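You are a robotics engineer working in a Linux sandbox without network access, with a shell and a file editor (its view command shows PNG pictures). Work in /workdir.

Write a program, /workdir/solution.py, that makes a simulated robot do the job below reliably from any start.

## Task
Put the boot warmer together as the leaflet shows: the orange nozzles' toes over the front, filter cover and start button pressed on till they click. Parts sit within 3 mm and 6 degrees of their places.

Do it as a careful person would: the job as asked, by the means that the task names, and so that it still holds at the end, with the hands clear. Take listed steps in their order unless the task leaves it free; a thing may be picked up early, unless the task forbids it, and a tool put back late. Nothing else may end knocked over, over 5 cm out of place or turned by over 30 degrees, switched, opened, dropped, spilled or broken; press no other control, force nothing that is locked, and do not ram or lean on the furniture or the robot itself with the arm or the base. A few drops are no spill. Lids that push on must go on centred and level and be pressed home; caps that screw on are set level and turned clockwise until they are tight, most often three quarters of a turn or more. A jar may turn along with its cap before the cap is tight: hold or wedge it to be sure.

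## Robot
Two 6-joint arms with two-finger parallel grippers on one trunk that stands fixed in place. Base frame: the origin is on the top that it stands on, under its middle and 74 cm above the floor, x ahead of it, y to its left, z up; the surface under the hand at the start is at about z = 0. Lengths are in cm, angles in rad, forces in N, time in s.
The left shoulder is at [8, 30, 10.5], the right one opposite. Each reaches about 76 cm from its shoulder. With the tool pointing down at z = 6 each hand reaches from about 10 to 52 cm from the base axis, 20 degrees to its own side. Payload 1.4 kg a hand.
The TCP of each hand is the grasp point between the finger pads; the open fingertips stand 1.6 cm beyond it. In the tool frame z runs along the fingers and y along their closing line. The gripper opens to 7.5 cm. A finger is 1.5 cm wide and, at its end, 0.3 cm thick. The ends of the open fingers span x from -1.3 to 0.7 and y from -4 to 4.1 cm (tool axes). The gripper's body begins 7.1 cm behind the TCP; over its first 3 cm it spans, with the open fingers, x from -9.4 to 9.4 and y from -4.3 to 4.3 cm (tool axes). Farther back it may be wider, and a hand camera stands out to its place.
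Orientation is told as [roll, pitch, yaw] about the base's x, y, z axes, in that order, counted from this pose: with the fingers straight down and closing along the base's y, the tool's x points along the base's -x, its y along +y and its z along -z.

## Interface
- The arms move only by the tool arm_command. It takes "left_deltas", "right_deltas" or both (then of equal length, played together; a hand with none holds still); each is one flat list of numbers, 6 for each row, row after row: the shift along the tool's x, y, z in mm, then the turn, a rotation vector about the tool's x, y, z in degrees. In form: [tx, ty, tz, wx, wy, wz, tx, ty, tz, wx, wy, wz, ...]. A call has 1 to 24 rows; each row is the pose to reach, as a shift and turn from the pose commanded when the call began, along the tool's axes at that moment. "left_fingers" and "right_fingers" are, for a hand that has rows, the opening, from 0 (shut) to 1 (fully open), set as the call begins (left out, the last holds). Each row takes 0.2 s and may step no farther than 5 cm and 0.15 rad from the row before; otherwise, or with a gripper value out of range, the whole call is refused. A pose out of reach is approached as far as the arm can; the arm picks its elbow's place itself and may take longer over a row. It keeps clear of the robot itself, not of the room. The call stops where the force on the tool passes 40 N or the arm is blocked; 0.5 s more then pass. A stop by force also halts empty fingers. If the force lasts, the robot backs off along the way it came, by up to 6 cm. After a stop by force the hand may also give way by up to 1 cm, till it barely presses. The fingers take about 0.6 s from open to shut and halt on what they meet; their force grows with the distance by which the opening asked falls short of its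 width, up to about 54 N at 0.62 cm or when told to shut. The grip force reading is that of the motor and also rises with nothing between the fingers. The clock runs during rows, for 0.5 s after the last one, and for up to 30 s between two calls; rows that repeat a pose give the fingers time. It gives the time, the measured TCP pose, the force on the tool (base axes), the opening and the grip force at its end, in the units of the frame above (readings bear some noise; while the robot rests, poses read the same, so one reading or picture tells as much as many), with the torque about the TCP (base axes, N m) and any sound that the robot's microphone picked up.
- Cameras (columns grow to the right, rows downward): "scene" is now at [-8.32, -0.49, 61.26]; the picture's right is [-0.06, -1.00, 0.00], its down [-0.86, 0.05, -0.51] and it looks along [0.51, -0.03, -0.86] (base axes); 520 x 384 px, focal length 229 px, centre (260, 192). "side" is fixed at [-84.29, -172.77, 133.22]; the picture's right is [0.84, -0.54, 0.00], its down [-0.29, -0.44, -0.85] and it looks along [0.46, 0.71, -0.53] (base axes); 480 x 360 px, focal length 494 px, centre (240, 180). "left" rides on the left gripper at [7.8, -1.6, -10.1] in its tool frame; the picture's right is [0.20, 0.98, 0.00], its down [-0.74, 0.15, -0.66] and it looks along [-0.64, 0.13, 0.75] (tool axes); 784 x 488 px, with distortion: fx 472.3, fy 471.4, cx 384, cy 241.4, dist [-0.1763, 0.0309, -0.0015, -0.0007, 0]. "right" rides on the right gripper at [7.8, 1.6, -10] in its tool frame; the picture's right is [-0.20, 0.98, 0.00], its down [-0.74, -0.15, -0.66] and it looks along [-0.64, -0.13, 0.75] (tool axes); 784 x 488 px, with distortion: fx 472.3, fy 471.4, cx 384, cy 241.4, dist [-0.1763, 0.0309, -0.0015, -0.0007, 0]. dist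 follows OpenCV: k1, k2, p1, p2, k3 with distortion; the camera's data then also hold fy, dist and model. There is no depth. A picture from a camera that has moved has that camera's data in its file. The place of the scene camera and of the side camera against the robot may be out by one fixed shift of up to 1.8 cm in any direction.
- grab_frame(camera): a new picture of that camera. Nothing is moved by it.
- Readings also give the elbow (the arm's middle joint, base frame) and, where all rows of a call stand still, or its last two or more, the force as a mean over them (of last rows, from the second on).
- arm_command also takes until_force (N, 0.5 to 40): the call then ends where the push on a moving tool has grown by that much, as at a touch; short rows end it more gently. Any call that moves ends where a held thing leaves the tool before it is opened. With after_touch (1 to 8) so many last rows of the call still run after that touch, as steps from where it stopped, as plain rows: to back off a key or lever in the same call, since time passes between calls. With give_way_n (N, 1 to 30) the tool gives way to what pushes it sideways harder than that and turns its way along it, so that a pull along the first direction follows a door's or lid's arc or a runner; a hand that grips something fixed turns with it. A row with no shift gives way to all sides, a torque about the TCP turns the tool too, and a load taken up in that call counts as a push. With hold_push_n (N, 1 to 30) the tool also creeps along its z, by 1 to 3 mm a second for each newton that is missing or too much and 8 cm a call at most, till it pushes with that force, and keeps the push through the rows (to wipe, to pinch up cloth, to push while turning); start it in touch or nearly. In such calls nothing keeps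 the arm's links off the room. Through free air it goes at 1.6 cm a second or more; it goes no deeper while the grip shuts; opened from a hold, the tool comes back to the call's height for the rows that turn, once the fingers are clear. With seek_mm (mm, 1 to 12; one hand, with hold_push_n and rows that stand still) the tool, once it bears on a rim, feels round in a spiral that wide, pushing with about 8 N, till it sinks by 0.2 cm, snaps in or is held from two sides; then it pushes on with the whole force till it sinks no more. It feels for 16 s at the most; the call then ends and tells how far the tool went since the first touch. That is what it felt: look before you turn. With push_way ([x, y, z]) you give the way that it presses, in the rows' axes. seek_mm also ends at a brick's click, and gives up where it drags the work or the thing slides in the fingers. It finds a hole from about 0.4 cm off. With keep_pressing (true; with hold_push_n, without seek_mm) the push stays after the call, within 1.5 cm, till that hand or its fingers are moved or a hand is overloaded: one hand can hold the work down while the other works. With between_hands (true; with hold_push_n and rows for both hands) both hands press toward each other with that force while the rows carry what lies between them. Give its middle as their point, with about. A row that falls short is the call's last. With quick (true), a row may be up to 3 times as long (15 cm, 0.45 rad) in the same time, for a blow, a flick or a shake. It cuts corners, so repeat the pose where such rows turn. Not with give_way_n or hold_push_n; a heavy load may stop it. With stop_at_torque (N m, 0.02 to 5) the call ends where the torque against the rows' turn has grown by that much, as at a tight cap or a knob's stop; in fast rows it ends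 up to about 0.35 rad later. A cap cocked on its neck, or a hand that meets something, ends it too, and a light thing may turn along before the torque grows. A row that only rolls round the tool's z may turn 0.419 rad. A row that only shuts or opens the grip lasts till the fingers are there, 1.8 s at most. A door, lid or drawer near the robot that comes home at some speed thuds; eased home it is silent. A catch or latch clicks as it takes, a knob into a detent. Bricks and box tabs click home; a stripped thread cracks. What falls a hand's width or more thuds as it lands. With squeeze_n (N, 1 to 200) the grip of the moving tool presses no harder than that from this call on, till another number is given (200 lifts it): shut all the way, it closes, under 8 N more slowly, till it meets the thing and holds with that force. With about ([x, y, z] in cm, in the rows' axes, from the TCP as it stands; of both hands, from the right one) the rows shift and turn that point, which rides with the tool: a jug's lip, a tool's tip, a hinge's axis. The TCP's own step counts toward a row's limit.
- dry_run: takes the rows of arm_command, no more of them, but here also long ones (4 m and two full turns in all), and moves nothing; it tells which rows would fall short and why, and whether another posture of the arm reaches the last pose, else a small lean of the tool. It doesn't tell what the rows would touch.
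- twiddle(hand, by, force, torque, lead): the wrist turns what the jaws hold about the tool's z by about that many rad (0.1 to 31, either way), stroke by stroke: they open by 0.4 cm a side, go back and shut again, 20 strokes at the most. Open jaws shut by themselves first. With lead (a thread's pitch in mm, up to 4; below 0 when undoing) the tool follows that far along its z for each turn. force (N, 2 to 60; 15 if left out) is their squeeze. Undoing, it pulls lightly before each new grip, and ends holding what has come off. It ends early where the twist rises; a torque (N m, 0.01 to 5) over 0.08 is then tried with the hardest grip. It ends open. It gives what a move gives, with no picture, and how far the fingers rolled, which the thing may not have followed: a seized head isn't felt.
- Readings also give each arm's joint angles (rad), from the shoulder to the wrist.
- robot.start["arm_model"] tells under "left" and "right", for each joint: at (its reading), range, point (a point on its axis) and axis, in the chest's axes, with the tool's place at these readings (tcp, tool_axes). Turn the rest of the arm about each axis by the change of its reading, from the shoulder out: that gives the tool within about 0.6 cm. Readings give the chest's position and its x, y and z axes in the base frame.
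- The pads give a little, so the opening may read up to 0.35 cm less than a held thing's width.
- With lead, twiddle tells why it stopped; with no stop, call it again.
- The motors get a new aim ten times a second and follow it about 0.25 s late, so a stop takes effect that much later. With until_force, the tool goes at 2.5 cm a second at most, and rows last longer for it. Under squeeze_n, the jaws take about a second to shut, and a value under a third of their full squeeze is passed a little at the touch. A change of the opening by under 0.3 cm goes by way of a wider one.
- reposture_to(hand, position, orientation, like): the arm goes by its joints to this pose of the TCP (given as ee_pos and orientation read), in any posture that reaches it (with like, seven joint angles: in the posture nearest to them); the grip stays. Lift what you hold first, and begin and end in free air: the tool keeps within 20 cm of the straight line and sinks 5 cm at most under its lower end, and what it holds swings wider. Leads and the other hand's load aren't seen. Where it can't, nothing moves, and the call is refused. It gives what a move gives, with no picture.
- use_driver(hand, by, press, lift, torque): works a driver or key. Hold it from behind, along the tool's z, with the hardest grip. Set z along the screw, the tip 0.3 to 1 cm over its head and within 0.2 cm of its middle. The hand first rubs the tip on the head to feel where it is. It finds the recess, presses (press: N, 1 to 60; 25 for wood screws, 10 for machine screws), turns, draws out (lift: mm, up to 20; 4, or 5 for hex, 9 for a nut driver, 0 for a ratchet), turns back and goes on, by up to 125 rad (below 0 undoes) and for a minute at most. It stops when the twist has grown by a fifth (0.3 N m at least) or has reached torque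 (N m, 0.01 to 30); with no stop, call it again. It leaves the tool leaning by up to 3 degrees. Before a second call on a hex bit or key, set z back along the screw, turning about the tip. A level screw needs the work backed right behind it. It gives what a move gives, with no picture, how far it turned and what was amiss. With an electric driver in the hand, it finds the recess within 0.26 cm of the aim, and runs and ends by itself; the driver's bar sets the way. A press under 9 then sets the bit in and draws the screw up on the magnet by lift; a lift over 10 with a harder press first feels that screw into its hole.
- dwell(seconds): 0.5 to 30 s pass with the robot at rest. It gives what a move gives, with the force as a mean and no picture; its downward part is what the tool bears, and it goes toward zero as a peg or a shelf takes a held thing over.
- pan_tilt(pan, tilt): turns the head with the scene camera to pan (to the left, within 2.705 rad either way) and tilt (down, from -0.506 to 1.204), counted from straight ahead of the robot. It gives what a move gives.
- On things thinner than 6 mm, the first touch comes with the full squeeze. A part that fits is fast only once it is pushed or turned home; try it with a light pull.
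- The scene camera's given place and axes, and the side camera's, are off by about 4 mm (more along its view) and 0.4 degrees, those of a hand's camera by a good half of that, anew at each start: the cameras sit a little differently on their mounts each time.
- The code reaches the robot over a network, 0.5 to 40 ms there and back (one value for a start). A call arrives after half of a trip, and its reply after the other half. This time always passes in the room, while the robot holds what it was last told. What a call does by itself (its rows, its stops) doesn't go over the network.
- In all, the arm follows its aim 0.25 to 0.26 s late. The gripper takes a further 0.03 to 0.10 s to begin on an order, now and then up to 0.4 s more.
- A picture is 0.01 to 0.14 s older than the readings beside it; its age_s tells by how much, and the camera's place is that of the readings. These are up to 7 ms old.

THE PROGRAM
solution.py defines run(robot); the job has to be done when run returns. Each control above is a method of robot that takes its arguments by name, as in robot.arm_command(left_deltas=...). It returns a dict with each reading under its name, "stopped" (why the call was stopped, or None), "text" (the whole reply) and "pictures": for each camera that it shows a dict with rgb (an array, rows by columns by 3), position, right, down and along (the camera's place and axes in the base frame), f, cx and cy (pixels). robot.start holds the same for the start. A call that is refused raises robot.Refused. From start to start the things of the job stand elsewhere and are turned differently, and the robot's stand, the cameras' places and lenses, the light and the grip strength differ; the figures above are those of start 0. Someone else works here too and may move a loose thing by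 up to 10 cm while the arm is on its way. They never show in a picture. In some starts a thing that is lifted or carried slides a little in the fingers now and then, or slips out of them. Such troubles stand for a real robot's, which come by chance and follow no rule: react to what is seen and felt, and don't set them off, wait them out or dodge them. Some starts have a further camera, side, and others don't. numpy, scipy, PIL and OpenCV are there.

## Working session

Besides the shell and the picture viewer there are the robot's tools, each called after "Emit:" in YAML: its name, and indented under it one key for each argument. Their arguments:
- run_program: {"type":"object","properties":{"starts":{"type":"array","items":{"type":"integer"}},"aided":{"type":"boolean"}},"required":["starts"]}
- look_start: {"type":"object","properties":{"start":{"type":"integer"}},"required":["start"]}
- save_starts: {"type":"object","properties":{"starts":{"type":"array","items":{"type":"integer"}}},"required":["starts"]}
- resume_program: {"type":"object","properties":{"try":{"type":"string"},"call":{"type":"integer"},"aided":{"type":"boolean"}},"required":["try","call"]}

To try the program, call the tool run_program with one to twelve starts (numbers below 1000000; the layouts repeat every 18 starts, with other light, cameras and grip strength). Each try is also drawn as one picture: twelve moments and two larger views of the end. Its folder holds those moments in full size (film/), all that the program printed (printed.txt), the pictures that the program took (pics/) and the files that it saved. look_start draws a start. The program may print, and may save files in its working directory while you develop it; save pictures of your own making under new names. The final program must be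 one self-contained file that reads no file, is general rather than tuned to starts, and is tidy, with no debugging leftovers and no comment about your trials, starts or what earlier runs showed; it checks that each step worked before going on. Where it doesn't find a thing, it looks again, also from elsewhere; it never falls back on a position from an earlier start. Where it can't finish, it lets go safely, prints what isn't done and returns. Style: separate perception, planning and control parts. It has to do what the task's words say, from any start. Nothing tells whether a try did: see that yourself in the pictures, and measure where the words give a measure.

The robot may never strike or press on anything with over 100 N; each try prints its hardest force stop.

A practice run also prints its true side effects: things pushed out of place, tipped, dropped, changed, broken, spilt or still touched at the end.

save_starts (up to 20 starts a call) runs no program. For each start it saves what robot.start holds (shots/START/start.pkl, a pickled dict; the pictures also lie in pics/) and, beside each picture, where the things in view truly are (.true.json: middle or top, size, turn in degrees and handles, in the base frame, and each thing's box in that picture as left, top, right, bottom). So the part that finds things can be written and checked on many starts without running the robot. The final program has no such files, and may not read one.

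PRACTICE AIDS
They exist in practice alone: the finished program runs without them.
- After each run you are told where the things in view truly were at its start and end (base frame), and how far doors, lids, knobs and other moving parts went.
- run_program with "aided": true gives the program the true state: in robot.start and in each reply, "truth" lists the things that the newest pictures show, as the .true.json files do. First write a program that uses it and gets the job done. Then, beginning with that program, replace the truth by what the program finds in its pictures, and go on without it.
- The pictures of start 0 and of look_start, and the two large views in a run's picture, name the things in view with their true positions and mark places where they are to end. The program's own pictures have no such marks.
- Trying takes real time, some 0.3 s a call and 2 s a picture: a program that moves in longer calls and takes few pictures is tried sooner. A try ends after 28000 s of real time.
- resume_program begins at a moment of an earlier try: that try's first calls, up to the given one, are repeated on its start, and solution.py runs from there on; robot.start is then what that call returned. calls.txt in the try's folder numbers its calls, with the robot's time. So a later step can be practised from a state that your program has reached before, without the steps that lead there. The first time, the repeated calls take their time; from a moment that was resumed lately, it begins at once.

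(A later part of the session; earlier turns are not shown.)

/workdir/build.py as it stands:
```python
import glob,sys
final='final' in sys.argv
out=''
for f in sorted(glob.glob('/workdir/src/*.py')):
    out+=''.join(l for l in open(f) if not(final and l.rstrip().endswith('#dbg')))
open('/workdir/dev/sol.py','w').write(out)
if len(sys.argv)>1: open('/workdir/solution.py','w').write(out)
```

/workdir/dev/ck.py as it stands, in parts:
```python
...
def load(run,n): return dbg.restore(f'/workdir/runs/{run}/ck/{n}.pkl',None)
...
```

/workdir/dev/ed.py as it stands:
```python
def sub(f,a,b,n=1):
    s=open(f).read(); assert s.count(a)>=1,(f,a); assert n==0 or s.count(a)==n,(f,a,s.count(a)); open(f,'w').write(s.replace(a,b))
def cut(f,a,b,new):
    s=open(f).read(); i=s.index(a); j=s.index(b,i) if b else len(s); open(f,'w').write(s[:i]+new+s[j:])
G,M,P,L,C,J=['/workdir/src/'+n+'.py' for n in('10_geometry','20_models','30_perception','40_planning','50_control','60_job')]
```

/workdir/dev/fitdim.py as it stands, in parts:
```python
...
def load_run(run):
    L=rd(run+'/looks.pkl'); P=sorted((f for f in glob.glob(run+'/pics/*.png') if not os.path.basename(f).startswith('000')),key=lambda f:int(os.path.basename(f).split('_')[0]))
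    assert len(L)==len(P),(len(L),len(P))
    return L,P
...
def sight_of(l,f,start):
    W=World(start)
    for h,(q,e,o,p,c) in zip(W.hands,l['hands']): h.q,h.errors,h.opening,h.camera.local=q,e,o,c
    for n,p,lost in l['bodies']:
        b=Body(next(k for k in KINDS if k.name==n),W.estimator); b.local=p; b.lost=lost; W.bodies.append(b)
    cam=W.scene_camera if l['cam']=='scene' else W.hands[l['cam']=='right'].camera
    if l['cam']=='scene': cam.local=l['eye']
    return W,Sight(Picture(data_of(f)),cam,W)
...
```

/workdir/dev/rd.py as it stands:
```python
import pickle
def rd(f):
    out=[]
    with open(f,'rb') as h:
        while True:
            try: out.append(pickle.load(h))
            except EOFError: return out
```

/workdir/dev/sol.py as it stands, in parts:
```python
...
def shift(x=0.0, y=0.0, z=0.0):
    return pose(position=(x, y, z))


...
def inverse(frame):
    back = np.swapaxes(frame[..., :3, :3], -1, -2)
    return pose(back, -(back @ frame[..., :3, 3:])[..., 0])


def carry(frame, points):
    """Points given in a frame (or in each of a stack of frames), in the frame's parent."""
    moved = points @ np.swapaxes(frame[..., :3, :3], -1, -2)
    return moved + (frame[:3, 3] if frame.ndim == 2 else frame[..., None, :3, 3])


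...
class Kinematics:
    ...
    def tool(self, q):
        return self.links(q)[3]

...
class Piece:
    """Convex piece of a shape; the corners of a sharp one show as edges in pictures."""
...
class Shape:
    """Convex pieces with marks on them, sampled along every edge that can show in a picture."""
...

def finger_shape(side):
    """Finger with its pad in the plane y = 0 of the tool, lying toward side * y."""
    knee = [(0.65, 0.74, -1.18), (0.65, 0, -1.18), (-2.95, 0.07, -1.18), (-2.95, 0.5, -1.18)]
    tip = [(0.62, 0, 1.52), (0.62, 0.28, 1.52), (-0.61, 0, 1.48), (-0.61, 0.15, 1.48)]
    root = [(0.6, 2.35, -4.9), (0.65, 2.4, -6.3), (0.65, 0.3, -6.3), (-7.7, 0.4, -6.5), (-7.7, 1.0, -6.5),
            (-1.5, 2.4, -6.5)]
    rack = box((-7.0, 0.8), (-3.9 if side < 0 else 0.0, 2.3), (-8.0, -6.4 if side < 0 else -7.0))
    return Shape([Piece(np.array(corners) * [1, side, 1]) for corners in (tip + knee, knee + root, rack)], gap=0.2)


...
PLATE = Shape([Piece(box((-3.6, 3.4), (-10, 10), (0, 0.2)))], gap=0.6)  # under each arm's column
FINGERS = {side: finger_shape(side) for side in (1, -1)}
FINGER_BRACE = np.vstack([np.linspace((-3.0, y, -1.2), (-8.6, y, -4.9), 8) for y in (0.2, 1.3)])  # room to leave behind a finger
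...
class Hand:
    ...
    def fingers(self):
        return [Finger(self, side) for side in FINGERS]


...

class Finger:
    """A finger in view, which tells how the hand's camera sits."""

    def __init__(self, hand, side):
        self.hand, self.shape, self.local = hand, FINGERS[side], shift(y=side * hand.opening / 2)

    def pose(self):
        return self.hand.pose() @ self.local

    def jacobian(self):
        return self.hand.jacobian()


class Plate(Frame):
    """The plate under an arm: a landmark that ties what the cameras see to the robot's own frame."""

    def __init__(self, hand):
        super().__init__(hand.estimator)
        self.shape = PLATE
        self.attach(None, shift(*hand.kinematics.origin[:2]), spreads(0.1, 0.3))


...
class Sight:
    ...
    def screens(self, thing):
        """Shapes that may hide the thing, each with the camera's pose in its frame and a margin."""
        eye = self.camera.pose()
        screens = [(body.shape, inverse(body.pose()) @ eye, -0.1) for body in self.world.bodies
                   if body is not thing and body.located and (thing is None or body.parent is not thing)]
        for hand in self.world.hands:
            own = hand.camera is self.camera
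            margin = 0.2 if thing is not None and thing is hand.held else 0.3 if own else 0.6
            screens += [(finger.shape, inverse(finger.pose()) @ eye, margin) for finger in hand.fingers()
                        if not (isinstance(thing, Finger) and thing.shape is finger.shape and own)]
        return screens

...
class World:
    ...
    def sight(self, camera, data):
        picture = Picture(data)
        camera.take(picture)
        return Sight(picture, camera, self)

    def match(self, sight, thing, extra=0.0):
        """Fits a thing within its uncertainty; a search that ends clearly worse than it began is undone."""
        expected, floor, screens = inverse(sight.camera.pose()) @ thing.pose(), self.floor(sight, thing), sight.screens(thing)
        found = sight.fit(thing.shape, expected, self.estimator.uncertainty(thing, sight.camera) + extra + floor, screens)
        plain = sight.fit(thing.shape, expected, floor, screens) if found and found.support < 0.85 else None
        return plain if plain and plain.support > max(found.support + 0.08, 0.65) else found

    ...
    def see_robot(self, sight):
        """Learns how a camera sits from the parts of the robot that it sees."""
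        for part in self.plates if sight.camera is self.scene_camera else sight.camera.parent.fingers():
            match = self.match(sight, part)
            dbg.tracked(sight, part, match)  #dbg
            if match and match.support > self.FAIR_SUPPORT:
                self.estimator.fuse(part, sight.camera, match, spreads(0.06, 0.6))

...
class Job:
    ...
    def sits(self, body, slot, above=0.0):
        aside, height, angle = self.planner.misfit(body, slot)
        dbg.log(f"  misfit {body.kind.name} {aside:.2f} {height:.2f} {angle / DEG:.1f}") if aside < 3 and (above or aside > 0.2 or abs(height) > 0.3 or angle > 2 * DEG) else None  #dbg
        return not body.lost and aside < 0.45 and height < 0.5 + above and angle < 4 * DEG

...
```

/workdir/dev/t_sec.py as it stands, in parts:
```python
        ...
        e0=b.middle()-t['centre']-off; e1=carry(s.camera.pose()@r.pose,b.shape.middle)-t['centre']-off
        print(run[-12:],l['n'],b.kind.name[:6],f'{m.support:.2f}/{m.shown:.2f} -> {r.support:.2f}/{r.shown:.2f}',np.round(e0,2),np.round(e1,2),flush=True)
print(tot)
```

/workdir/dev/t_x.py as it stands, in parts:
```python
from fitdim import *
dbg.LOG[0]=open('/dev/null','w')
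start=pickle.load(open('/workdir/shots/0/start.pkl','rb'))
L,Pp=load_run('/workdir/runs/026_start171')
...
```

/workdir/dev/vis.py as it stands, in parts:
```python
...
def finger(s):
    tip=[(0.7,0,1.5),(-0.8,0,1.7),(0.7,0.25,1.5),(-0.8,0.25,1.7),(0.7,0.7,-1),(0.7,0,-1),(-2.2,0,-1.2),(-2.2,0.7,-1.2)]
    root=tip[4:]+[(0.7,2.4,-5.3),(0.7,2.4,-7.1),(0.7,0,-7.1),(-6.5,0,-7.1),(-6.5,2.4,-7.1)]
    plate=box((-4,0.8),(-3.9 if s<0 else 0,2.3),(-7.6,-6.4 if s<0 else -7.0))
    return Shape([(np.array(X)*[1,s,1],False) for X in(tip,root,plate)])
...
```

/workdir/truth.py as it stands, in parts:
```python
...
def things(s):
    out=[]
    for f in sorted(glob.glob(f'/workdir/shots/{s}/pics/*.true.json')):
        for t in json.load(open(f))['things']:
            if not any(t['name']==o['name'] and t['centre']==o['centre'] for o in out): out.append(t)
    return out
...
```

View /workdir/v/a.png

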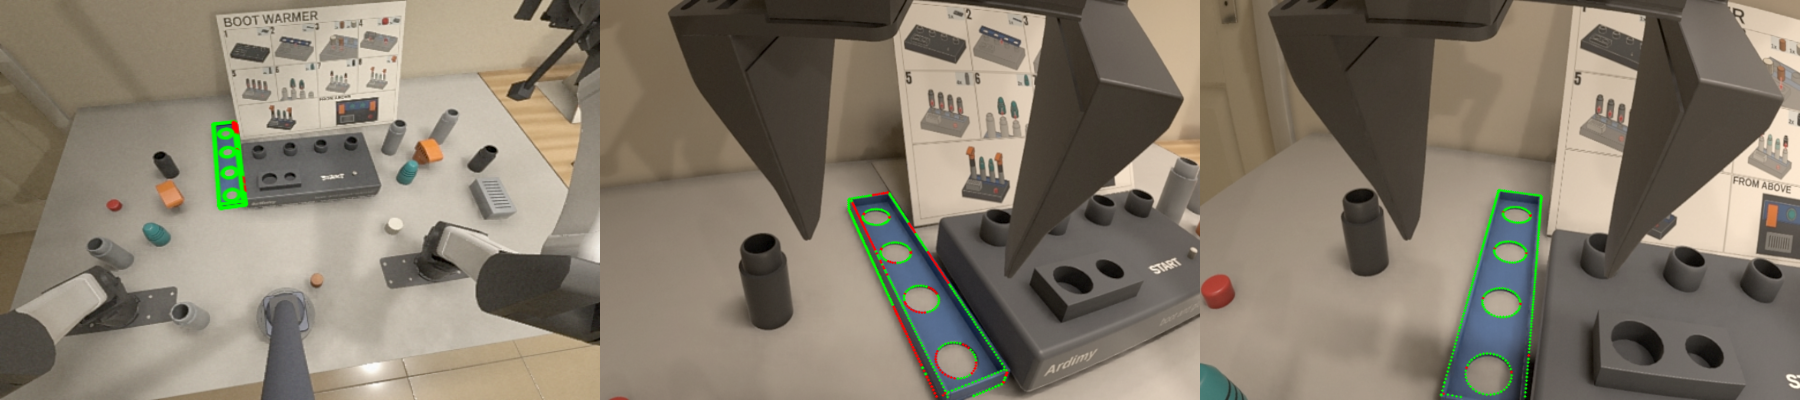

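```bash
cd /workdir/dev; python3 - <<'E'
from ed import *
# A: jaws
sub(M,'''def finger_shape(side):
    """Finger with its pad in the plane y = 0 of the tool, lying toward side * y."""
''','''def finger_pieces(side, opening=0.0):
    """Tip, root and rack of the finger that lies toward side * y of the tool."""
''')
sub(M,'''    return Shape([Piece(np.array(corners) * [1, side, 1]) for corners in (tip + knee, knee + root, rack)], gap=0.2)
''','''    return [Piece((np.array(corners) + (0, opening / 2, 0)) * [1, side, 1]) for corners in (tip + knee, knee + root, rack)]


def jaws_shape(opening):
    """Both fingers as the hand's camera sees them, without the seams between their pieces."""
    shape = Shape(finger_pieces(1, opening)[:2] + finger_pieces(-1, opening)[:2], gap=0.2)
    seam = (np.abs(shape.points[:, 2] + 1.18) < 0.01) | (shape.points[:, 2] < -6.2)
    shape.normal_b[seam] = shape.normal_a[seam]
    return shape
''')
sub(M,"FINGERS = {side: finger_shape(side) for side in (1, -1)}","FINGERS = {side: Shape(finger_pieces(side), gap=0.2) for side in (1, -1)}")
cut(P,'class Finger:','class Plate(Frame):','''class Finger:
    """A finger, which may hide things."""

    def __init__(self, hand, side):
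        self.hand, self.shape, self.local = hand, FINGERS[side], shift(y=side * hand.opening / 2)

    def pose(self):
        return self.hand.pose() @ self.local


class Jaws:
    """A hand's fingers in the view of its camera, which tell how that camera sits."""

    def __init__(self, hand):
        self.shape, self.pose, self.jacobian = jaws_shape(hand.opening), hand.pose, hand.jacobian


''')
sub(P,'''            screens += [(finger.shape, inverse(finger.pose()) @ eye, margin) for finger in hand.fingers()
                        if not (isinstance(thing, Finger) and thing.shape is finger.shape and own)]
''','''            if not (own and isinstance(thing, Jaws)):
                screens += [(finger.shape, inverse(finger.pose()) @ eye, margin) for finger in hand.fingers()]
''')
sub(P,"else sight.camera.parent.fingers():","else [Jaws(sight.camera.parent)]:")
E
cd ..; python3 build.py; cd dev; sed -n '/^def cut/,/^$/p' ed.py; cat > t_fing.py <<'E'
from fitdim import *
dbg.LOG[0]=open('/dev/null','w')
ims=[]
for run in sorted(glob.glob('/workdir/runs/02[56]_*')):
    L,Pp=load_run(run); out=[]
    start=pickle.load(open('/workdir/shots/0/start.pkl','rb'))
    for cam in('left','right'):
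        idx=[i for i,l in enumerate(L) if l['cam']==cam][:3]; s_=''
        fin=L[-1]['hands'][cam=='right'][4]
        for i in idx:
            W,s=sight_of(L[i],Pp[i],start); H=W.hands[cam=='right']; H.camera.local=H.camera.mount; J=Jaws(H)
            m=W.match(s,J)
            s_+=f' {m.support:.2f}'+str(np.round(carry(inverse(fin)@np.eye(4),np.zeros(3))*0+carry(fin@m.pose,np.array([0,0,1.])) -[0,0,1],2)).replace('  ',' ')
        out.append(cam[0]+s_)
    print(run[-3:],*out,sep=' | ',flush=True)
E
timeout 500 python3 t_fing.py
```

```text
def cut(f,a,b,new):
    s=open(f).read(); i=s.index(a); j=s.index(b,i) if b else len(s); open(f,'w').write(s[:i]+new+s[j:])
G,M,P,L,C,J=['/workdir/src/'+n+'.py' for n in('10_geometry','20_models','30_perception','40_planning','50_control','60_job')]
162 | l 0.86[ 0.03 0.01 -0.1 ] 0.84[ 0.03 0.01 -0.1 ] 0.87[ 0.02 0.01 -0.1 ] | r 0.84[-0.01 -0.01 -0.02] 0.80[-0.02 -0.02 -0.01] 0.80[-0.01 -0.02 -0.01]
163 | l 0.83[ 0.07 0.02 -0.09] 0.83[ 0.07 0.02 -0.09] 0.80[ 0.08 0.01 -0.09] | r 0.87[-0.01 0.01 -0.01] 0.85[-0.02 0.  -0. ] 0.87[-0.01 0.  -0. ]
164 | l 0.86[ 0.04 0.  -0.12] 0.85[ 0.04 0.  -0.12] 0.87[ 0.04 0.  -0.12] | r 0.80[ 0.01 -0.04 0.03] 0.83[ 0.02 -0.04 0.02] 0.79[ 0.03 -0.04 0.02]
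165 | l 0.84[ 0.02 0.03 -0.09] 0.86[ 0.02 0.03 -0.09] 0.81[ 0.02 0.03 -0.09] | r 0.84[-0.02 -0.  -0.01] 0.81[-0.01 -0.  -0. ] 0.81[-0.01 -0.  -0.01]
166 | l 0.88[ 0.03 -0.03 -0.09] 0.84[ 0.03 -0.03 -0.1 ] 0.86[ 0.03 -0.02 -0.09] | r 0.84[-0.  0.01 -0.02] 0.82[-0.01 0.01 -0.01] 0.82[-0.  0.01 -0.02]
167 | l 0.87[ 0.04 -0.01 -0.11] 0.86[ 0.05 -0.01 -0.11] 0.86[ 0.04 -0.01 -0.11] | r 0.86[ 0.01 -0.  -0.04] 0.88[ 0.01 -0.  -0.04] 0.87[ 0.01 -0.01 -0.04]
168 | l 0.82[ 0.01 -0.02 -0.06] 0.81[ 0.01 -0.02 -0.06] 0.82[ 0.  -0.01 -0.05] | r 0.84[-0.02 -0.01 0.05] 0.85[-0.02 -0.01 0.05] 0.84[-0.02 -0.01 0.05]
169 | l 0.83[ 0.04 -0.01 -0.1 ] 0.84[ 0.03 -0.02 -0.09] 0.86[ 0.04 -0.02 -0.09] | r 0.84[ 0.02 0.01 -0.02] 0.83[ 0.01 0.01 -0.02] 0.83[ 0.01 0.01 -0.02]
170 | l 0.84[ 0.05 -0.01 -0.1 ] 0.82[ 0.05 -0.01 -0.11] 0.83[ 0.05 -0.01 -0.11] | r 0.83[ 0.01 -0.  -0.02] 0.78[-0.  -0.01 0. ] 0.83[ 0.  -0.01 -0.01]
171 | l 0.84[ 0.03 0.02 -0.12] 0.84[ 0.03 0.01 -0.11] 0.85[ 0.04 0.01 -0.12] | r 0.84[ 0.01 -0.01 -0.04] 0.84[-0.01 -0.02 -0.01] 0.83[ 0.01 -0.01 -0.04]
172 | l 0.89[ 0.06 -0.04 -0.36] 0.86[ 0.05 -0.05 -0.35] 0.85[ 0.06 -0.05 -0.35] | r 0.83[-0.02 -0.01 0.01] 0.83[-0.02 -0.01 0.01] 0.83[-0.02 -0.01 0.01]
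173 | l 0.86[ 0.02 0.02 -0.08] 0.86[ 0.01 0.02 -0.07] 0.86[ 0.02 0.02 -0.08] | r 0.80[-0.03 -0.02 0.02] 0.84[-0.03 -0.03 0.03] 0.83[-0.03 -0.02 0.03]
174 | l 0.86[ 0.01 0.02 -0.07] 0.86[ 0.01 0.01 -0.06] 0.89[ 0.01 0.02 -0.07] | r 0.83[-0.02 -0.01 0.01] 0.84[-0.01 -0.01 0. ] 0.85[-0.02 -0.01 0. ]
175 | l 0.89[ 0.06 0.03 -0.12] 0.85[ 0.05 0.03 -0.11] 0.87[ 0.05 0.03 -0.11] | r 0.86[-0.02 0.01 -0.02] 0.87[-0.01 0.01 -0.02] 0.84[-0.01 0.01 -0.02]
176 | l 0.81[ 0.05 0.01 -0.09] 0.86[ 0.06 0.02 -0.11] 0.85[ 0.05 0.02 -0.09] | r 0.83[-0.04 0.01 0.03] 0.80[-0.03 0.01 0.04] 0.82[-0.04 0.01 0.03]
177 | l 0.87[ 0.07 0.01 -0.14] 0.85[ 0.07 0.01 -0.13] 0.86[ 0.07 0.01 -0.14] | r 0.83[-0.04 0.01 -0.01] 0.84[-0.05 0.  -0. ] 0.82[-0.04 0.01 -0.02]
178 | l 0.84[ 0.04 -0.03 -0.08] 0.85[ 0.04 -0.03 -0.08] 0.88[ 0.04 -0.03 -0.08] | r 0.86[ 0.02 0.02 -0.02] 0.85[ 0.02 0.02 -0.02] 0.85[ 0.02 0.02 -0.02]
179 | l 0.83[ 0.05 0.01 -0.09] 0.83[ 0.05 0.  -0.09] 0.82[ 0.06 0.  -0.08] | r 0.88[-0.02 -0.  0.02] 0.81[-0.02 -0.  0.03] 0.88[-0.01 -0.01 0.02]
```

```bash
cd /workdir; ls; wc -l src/*
```

```text
build.py
dev
pics
runs
shots
solution.py
src
start0
truth.py
v
   160 src/10_geometry.py
   397 src/20_models.py
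   919 src/30_perception.py
   451 src/40_planning.py
   141 src/50_control.py
   415 src/60_job.py
  2483 total
```

```bash
cd /workdir; cat src/60_job.py
```

```text
class Job:
    """Puts the parts together, one move a round; each round begins with a check of the whole scene."""

    MOST_ROUNDS, MOST_VIEWS, MOST_TRIES, MOST_FAILURES, MOST_IMPASSES = 70, 16, 6, 12, 2
    UNSEEN_HEIGHT = 8.5

    def __init__(self, robot):
        self.robot = robot
        self.world = World(robot.start)
        self.planner = Planner(self.world)
        self.arms = {hand: Arm(robot, hand, self.planner) for hand in self.world.hands}
        self.steps, self.slots = self.world.steps, self.world.slots
        self.transfer = None   # the move of the part that a hand holds
        self.attempts = []     # hand, body and grasp (None for a press) of what was tried and has not worked
        self.uncalibrated, self.sought, self.impasses = list(self.world.hands), None, 0
        dbg.start(self)  #dbg

    def aversion(self, hand, body, grasp):
        """Extra cost of what resembles a failed attempt; it stays below that of setting a part down on the way."""
        failed = [tried for by, what, tried in self.attempts if by is hand and what is body and (tried is None) == (grasp is None)]
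        total = sum(0.7 + (grasp is not None and np.allclose(tried.tool, grasp.tool, atol=0.25)) for tried in failed)
        return STOP_COST * np.tanh(total / STOP_COST)

    # Looking

    def look(self, camera, subject=None):
        """Takes a picture and refines what it shows; also tells whether that includes the subject."""
        reply = self.robot.grab_frame(camera=camera.name)
        dbg.frame(reply)  #dbg
        sight = self.world.sight(camera, reply["pictures"][camera.name])
        seen = self.world.refresh(sight, subject)
        dbg.looked(self, sight)  #dbg
        if subject and subject.lost:
            self.world.give_up(subject)
            self.world.discover(sight)
        return sight, seen

    def visit(self, target, distance, subject=None, side=0.0):
        """Looks at a point with the nearer free hand that can; returns its sight, or None."""
        hands = [hand for hand in self.world.hands if not hand.held]
        for hand in sorted(hands, key=lambda hand: norm(target - hand.kinematics.origin)):
            if not self.world.other(hand).held:
                self.arms[self.world.other(hand)].park()
            q = self.planner.viewpoint(hand, target, distance, subject, side, margin=6.0)
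            if q is not None:
                self.arms[hand].travel(q, FULL_OPENING)
                return self.look(hand.camera, subject)[0]
        return None

    def search(self, overview, finds):
        """Looks from elsewhere for what is missing: where it last was, then wherever it may be hidden.

        What turns up after it was lost gets a second look from another side.
        """
        chances = SearchMap(self.world, overview)
        chances.note(finds, 60)
        for kind in KINDS:
            for body in self.world.adrift(kind):
                body.doubted = True
        for side in np.resize([0, 40, -40], self.MOST_VIEWS) * DEG:
            subject = next(iter(self.world.doubted()), None)
            if subject:
                subject.doubted = False
            elif not self.world.missing():
                break
            sight = self.visit(subject.middle() if subject else chances.best_spot(), 30 if subject else 34, subject, side)
            if sight is not None:
                finds = self.world.discover(sight)
                chances.rule_out(sight)
                chances.note(finds, 30)
                dbg.found(self)  #dbg

    def calibrate(self, arm):
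        """Learns an arm's errors from a few views of the base."""
        for distance, side, tilt in ((34, 0, 30), (26, 45, 20), (26, -45, 40)):
            q = self.planner.viewpoint(arm.hand, self.world.base.middle(), distance, self.world.base, side * DEG, tilt * DEG, 5.0)
            if q is not None:
                arm.travel(q)
                sight, _ = self.look(arm.hand.camera)
                self.world.see_robot(sight)
                self.world.discover(sight)
        arm.park()

    def sits(self, body, slot, above=0.0):
        aside, height, angle = self.planner.misfit(body, slot)
        dbg.log(f"  misfit {body.kind.name} {aside:.2f} {height:.2f} {angle / DEG:.1f}") if aside < 3 and (above or aside > 0.2 or abs(height) > 0.3 or angle > 2 * DEG) else None  #dbg
        return not body.lost and aside < 0.45 and height < 0.5 + above and angle < 4 * DEG

    def check_slots(self):
        """Finds out which slots are filled; a part that seems not to sit gets a closer look."""
        for slot in reversed(self.slots):
            body = slot.part
            if body in self.world.on_base() and not self.sits(body, slot):
                body.pin(self.world.base, slot.seat)
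                if not any(above.below is slot and above.part for above in self.slots):
                    self.visit(body.middle(), 19 + body.shape.radius, body)
            slot.part = next((other for other in self.world.on_base() if other.kind is slot.kind and self.sits(other, slot)), None)
            if slot.part and not slot.part.seated:
                slot.part.pin(self.world.base, slot.seat)
            if body and body is not slot.part:
                body.seated = body.latched = False
                raise Setback(f"the {slot.kind.name} is not in its place")

    def check_grip(self):
        """Finds out whether the part that was being carried is still in the fingers."""
        arm, body = self.arms[self.transfer.hand], self.transfer.body
        arm.grip(0)
        if arm.hand.opening < 1.0:
            print(f"The {body.kind.name} has fallen.")
            body.set_down(shift(*body.middle()[:2]) @ body.kind.rests()[0], 3.0, 30)
            body.lost = True
            arm.hand.held = self.transfer = None

    def review(self):
        """Gets the empty hands out of the way and brings all that is known up to date."""
        if self.transfer:
            self.check_grip()
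        for arm in self.arms.values():
            arm.back_off() if arm.hand.held else arm.park()
        sight, _ = self.look(self.world.scene_camera)
        if not self.world.bodies:
            self.world.see_robot(sight)
        finds = self.world.discover(sight)
        dbg.found(self)  #dbg
        try:
            self.planner.floor = self.UNSEEN_HEIGHT if self.world.missing() else 0.0
            while self.uncalibrated and BASE not in self.world.missing() and not self.transfer:
                self.calibrate(self.arms[self.uncalibrated.pop()])
            if self.world.doubted() or self.world.missing() not in ([], self.sought):
                self.search(sight, finds)
                self.world.discover(sight, caution=0.0)
        finally:
            self.planner.floor = 0.0
        self.sought = self.world.missing()
        if BASE in self.sought or self.uncalibrated and not self.transfer:
            self.sought = None
            raise Setback("the base was not to be seen")
        self.check_slots()
        for arm in self.arms.values():
            if not arm.hand.held:
                arm.park()

    # Handling

    def pick(self, transfer):
        """Takes hold of a part and lifts it."""
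        arm, hand, body, grasp = self.arms[transfer.hand], transfer.hand, transfer.body, transfer.grasp
        planned = transfer.pick_pose()
        arm.travel(arm.joints_for(planned @ shift(z=-STANDOFF)), grasp.wide)
        seen = False
        for back in (2.5, 0.0):
            body.loosen(0.05 * body.slack())
            seen |= self.look(hand.camera, body)[1]
            if not seen and back == 0:
                self.world.give_up(body)
            if body.lost:
                if self.aversion(hand, body, grasp) > 2:
                    hand.doubt()
                    self.uncalibrated.append(hand)
                raise Setback(f"the {body.kind.name} is not where it was")
            if norm(to_twist(inverse(planned) @ transfer.pick_pose()) * np.repeat([1, 8], 3)) > 2.0:
                raise Setback(f"the {body.kind.name} has moved")
            arm.glide(transfer.pick_pose() @ shift(z=-back))
        arm.settle(transfer.pick_pose(), 0.13)
        arm.expect(transfer.pick_pose(), 0.7)
        slip = to_twist(inverse(hand.pose()) @ transfer.pick_pose()) * [1, 0, 1, 0, 1, 0]
        arm.grip(0)
        if not -0.5 < hand.opening - grasp.width < 0.3:
            arm.grip(grasp.wide)
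            body.loosen(body.slack())
            raise Setback(f"the fingers did not close on the {body.kind.name} as they should")
        local = from_twist(slip) @ inverse(grasp.tool)
        body.attach(hand, local, reframe(spreads((0.3, 0.1, 0.3), (1.5, 3, 1.5)), inverse(local)))
        body.seated = body.latched = False
        hand.held, self.transfer = body, transfer
        for slot in self.slots:
            slot.part = None if slot.part is body else slot.part
        arm.glide(shift(z=LIFT) @ hand.pose())
        dbg.fault(self, "lift", transfer)  #dbg
        body.loosen(0.1 * body.slack())
        if not self.look(hand.camera, body)[1] and body.lost:
            raise Setback(f"the {body.kind.name} has not come up with the fingers")

    def let_go(self, transfer):
        self.arms[transfer.hand].grip(transfer.grasp.loose)
        transfer.hand.held = self.transfer = None

    def withdraw(self, transfer):
        """Draws the open fingers back from a part and looks at it."""
        transfer.body.loosen(0.05 * transfer.body.slack())
        self.arms[transfer.hand].glide(transfer.hand.pose() @ shift(z=-STANDOFF))
        return self.look(transfer.hand.camera, transfer.body)[1]

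    def set_down(self, transfer):
        """Puts the held part on the table."""
        arm, hand, body = self.arms[transfer.hand], transfer.hand, transfer.body
        arm.travel(arm.joints_for(shift(z=LIFT) @ transfer.goal @ inverse(body.local)))
        self.look(hand.camera, body)
        for height in (1.0, 0.3, -0.15):
            arm.glide(shift(z=height) @ transfer.goal @ inverse(body.local), 0.6)
        self.let_go(transfer)
        body.set_down(transfer.goal, 0.4, 3)
        self.withdraw(transfer)

    def watch(self, transfer, cameras):
        """Measures how the held part stands to the base."""
        transfer.body.loosen(0.1 * transfer.body.slack())
        self.world.base.loosen(self.world.base.sliding(0.05, 0.2))
        for camera in cameras:
            self.look(camera, transfer.body if camera is transfer.hand.camera else None)
        if transfer.body.lost or self.world.base.lost:
            raise Setback(f"the {(transfer.body if transfer.body.lost else self.world.base).kind.name} is not where it should be")

    def second_camera(self, transfer):
        """Brings the free hand to where it sees the held part from the side; else the head's camera has to do."""
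        hand = self.world.other(transfer.hand)
        q = self.planner.cross_view(hand, transfer.body)
        if q is None or self.planner.path(hand, q) is None:
            return self.world.scene_camera
        self.arms[hand].travel(q, FULL_OPENING)
        return hand.camera

    def insert(self, transfer):
        """Lines the held part up with its slot and lowers it; where it catches, lifts it and tries again."""
        arm, hand, body, slot = self.arms[transfer.hand], transfer.hand, transfer.body, transfer.slot
        facing = turn("z", yaw_of(inverse(self.planner.seat(slot)) @ transfer.goal))

        def tool_at(height):
            return shift(*nudge, height) @ self.planner.seat(slot) @ facing @ inverse(body.local)

        def sinks_to(height):
            for _ in range(2):
                arm.glide(tool_at(height), 0.35, tolerance=3.0)
                if self.planner.misfit(body, slot)[1] < height + 0.4:
                    return True
            return False

        hover, cameras, nudge = slot.depth + slot.hurdle + HOVER, [hand.camera], np.zeros(2)
        arm.travel(arm.joints_for(tool_at(hover)))
        dbg.fault(self, "hover", transfer)  #dbg
        for attempt in range(self.MOST_TRIES):
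            if len(cameras) == 1 and (slot.fiddly or attempt):
                cameras.append(self.second_camera(transfer))
            self.watch(transfer, cameras)
            self.check_room(transfer, tool_at(hover if attempt == 0 else slot.depth + 1), tool_at(slot.drop + 0.6))
            if attempt == 0:
                arm.settle(tool_at(hover - 1), 0.5, tries=2)
            arm.glide(tool_at(slot.depth + 0.5))
            self.watch(transfer, cameras)
            arm.settle(tool_at(slot.depth + 0.4), 0.15, body.local[:3, 3])
            if sinks_to(slot.depth - 0.75):
                if slot.depth - 0.75 > slot.drop:
                    sinks_to(slot.drop - 0.1)
                self.watch(transfer, cameras)
                if self.sits(body, slot, slot.drop):
                    return
            nudge = self.planner.nudge(hand, body, attempt)
            arm.relax()
            arm.settle(shift(z=slot.depth + 1 - self.planner.misfit(body, slot)[1]) @ hand.pose(), 0.25, tries=2)
        raise Setback(f"the {body.kind.name} does not go in")

    def check_room(self, transfer, start, end):
        """Makes sure that the hand is where it was meant to be and has a free way between two poses."""
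        hand = transfer.hand
        q = np.array([self.arms[hand].joints_for(tool) for tool in between(start, end, np.linspace(0, 1, 4))])
        if norm(start[:3, 3] - hand.pose()[:3, 3]) > 3.0 or self.planner.clearance(hand, q, hand.opening).min() < -0.1:
            raise Setback(f"the {transfer.body.kind.name} or its place has shifted")

    def put_in(self, transfer):
        """Puts the held part into its slot and checks that it stays there."""
        body, slot = transfer.body, transfer.slot
        self.insert(transfer)
        self.let_go(transfer)
        body.pin(self.world.base, slot.seat)
        slot.part = body
        self.world.base.loosen(self.world.base.sliding(0.2, 0.7))
        self.withdraw(transfer)
        if not self.sits(body, slot):
            raise Setback(f"the {body.kind.name} seems not to have stayed in its place")

    def press(self, body, hand, tool):
        """Presses a part home with the shut fingers, harder and harder until it clicks."""
        arm = self.arms[hand]
        self.attempts.append((hand, body, None))
        arm.travel(arm.joints_for(shift(z=LIFT) @ body.pose() @ tool), FULL_OPENING)
        before = body.middle()
        if not self.look(hand.camera, body)[1] and body.lost or norm(body.middle() - before) > 1.5:
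            raise Setback(f"the {body.kind.name} is not where it was")
        arm.grip(0)
        arm.glide(shift(z=0.8) @ body.pose() @ tool)
        arm.settle(shift(z=0.6) @ body.pose() @ tool, 0.2, FINGER_TIP[1])
        arm.glide(shift(z=-0.3) @ body.pose() @ tool, 0.35)
        for force in range(8, 33, 6):
            if not body.latched:
                arm.push(force, FINGER_TIP[1])
        arm.relax()
        arm.glide(shift(z=LIFT) @ hand.pose())
        self.world.base.loosen(self.world.base.sliding(0.2, 0.7))
        if not body.latched:
            raise Setback(f"the {body.kind.name} has not clicked")

    # Deciding

    def open_slots(self):
        """What is left of the first step that is not done."""
        return next(filter(None, ([slot for slot in step if not slot.done] for step in self.steps)), [])

    def choose(self, slots, loose):
        """The next move toward filling the slots with loose parts; what lies astray on the base is taken first."""
        strays = [body for body in loose if body.parent is self.world.base]
        if strays:
            loose = [max(strays, key=lambda body: body.middle()[2])]
        slots = [slot for slot in slots if any(body.kind is slot.kind for body in loose)]
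        if slots:
            slot = self.planner.hardest_slot(slots, loose)
            loose = [body for body in loose if body.kind is slot.kind]
            transfer = self.planner.transfer(loose, slot, self.aversion)
        elif strays:
            transfer = self.planner.detour(loose[0], 1.4, 10, None, self.aversion)
        else:
            raise Impasse("a part is not to be found")
        if transfer is None or not np.isfinite(transfer.cost):
            transfer = next(filter(None, (self.planner.make_room(body, self.aversion) for body in loose)), None)
        if transfer is None:
            raise Impasse(f"there is no way to take the {loose[0].kind.name} to its place")
        return transfer

    def advance(self, slots):
        """Makes one move toward finishing the slots."""
        unlatched = [slot for slot in slots if slot.part]
        if self.transfer:
            hand, body = self.transfer.hand, self.transfer.body
            hopeful = not body.lost and self.aversion(hand, body, self.transfer.grasp) < 2
            transfer = self.planner.onward(self.transfer, [slot for slot in slots if hopeful and not slot.part])
            if transfer is None:
                raise Impasse(f"there is no place for the {body.kind.name}")
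        elif unlatched:
            body = unlatched[0].part
            presses = sum(what is body and grasp is None for _, what, grasp in self.attempts)
            if presses % 3 < 2 and (plan := self.planner.press_pose(body, self.aversion)):
                return self.press(body, *plan)
            self.attempts.append((None, body, None))
            transfer = self.choose(unlatched[:1], [body])
        else:
            seated = [slot.part for slot in self.slots]
            transfer = self.choose(slots, [body for body in self.world.bodies
                                           if body.kind.grips and body.located and body not in seated])
        dbg.transfer(transfer)  #dbg
        if sum(what is transfer.body for _, what, _ in self.attempts) >= self.MOST_FAILURES:
            raise Impasse(f"the {transfer.body.kind.name} will not go into its place")
        self.attempts.append((transfer.hand, transfer.body, transfer.grasp))
        if not self.transfer:
            self.pick(transfer)
        self.transfer = transfer
        self.put_in(transfer) if transfer.slot else self.set_down(transfer)
        self.attempts.pop()

    def reconsider(self, impasse):
        """Doubts the poses of the parts that are due, and has them sought anew, before giving up."""
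        self.impasses += 1
        if self.impasses > self.MOST_IMPASSES:
            raise impasse
        for body in self.world.bodies:
            if not body.seated and any(slot.kind is body.kind for slot in self.open_slots()):
                self.world.give_up(body)
        self.sought = None

    def assemble(self):
        for arm in self.arms.values():
            arm.rise()
        self.go_on()

    def go_on(self):
        for _ in range(self.MOST_ROUNDS):
            dbg.checkpoint(self)  #dbg
            try:
                self.review()
                if not self.open_slots() and not self.transfer:
                    return
                self.advance(self.open_slots())
            except (Setback, self.robot.Refused) as setback:
                print(f"Setback: {setback}.")
                dbg.log("SETBACK", setback)  #dbg
            except Impasse as impasse:
                dbg.log("IMPASSE", impasse)  #dbg
                self.reconsider(impasse)
        raise Impasse("there were too many setbacks")

    def finish(self):
        """Sets down what is still held, takes the hands away and tells what is not done."""
        for _ in range(3):
            try:
                if self.transfer and (transfer := self.planner.onward(self.transfer, [])):
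                    self.set_down(transfer)
                for arm in self.arms.values():
                    if not arm.hand.held:
                        arm.park()
                break
            except (Setback, self.robot.Refused) as setback:
                print(f"Setback: {setback}.")
        left = [slot.kind.name for slot in self.slots if not slot.done]
        print("Not done: " + ", ".join(left) + "." if left else "The boot warmer is put together.")


def run(robot):
    if dbg.experiment(robot, globals()): return  #dbg
    job = Job(robot)
    try:
        job.assemble()
    except (Impasse, Setback, robot.Refused) as reason:
        print(f"Cannot go on: {reason}.")
    finally:
        job.finish()
```

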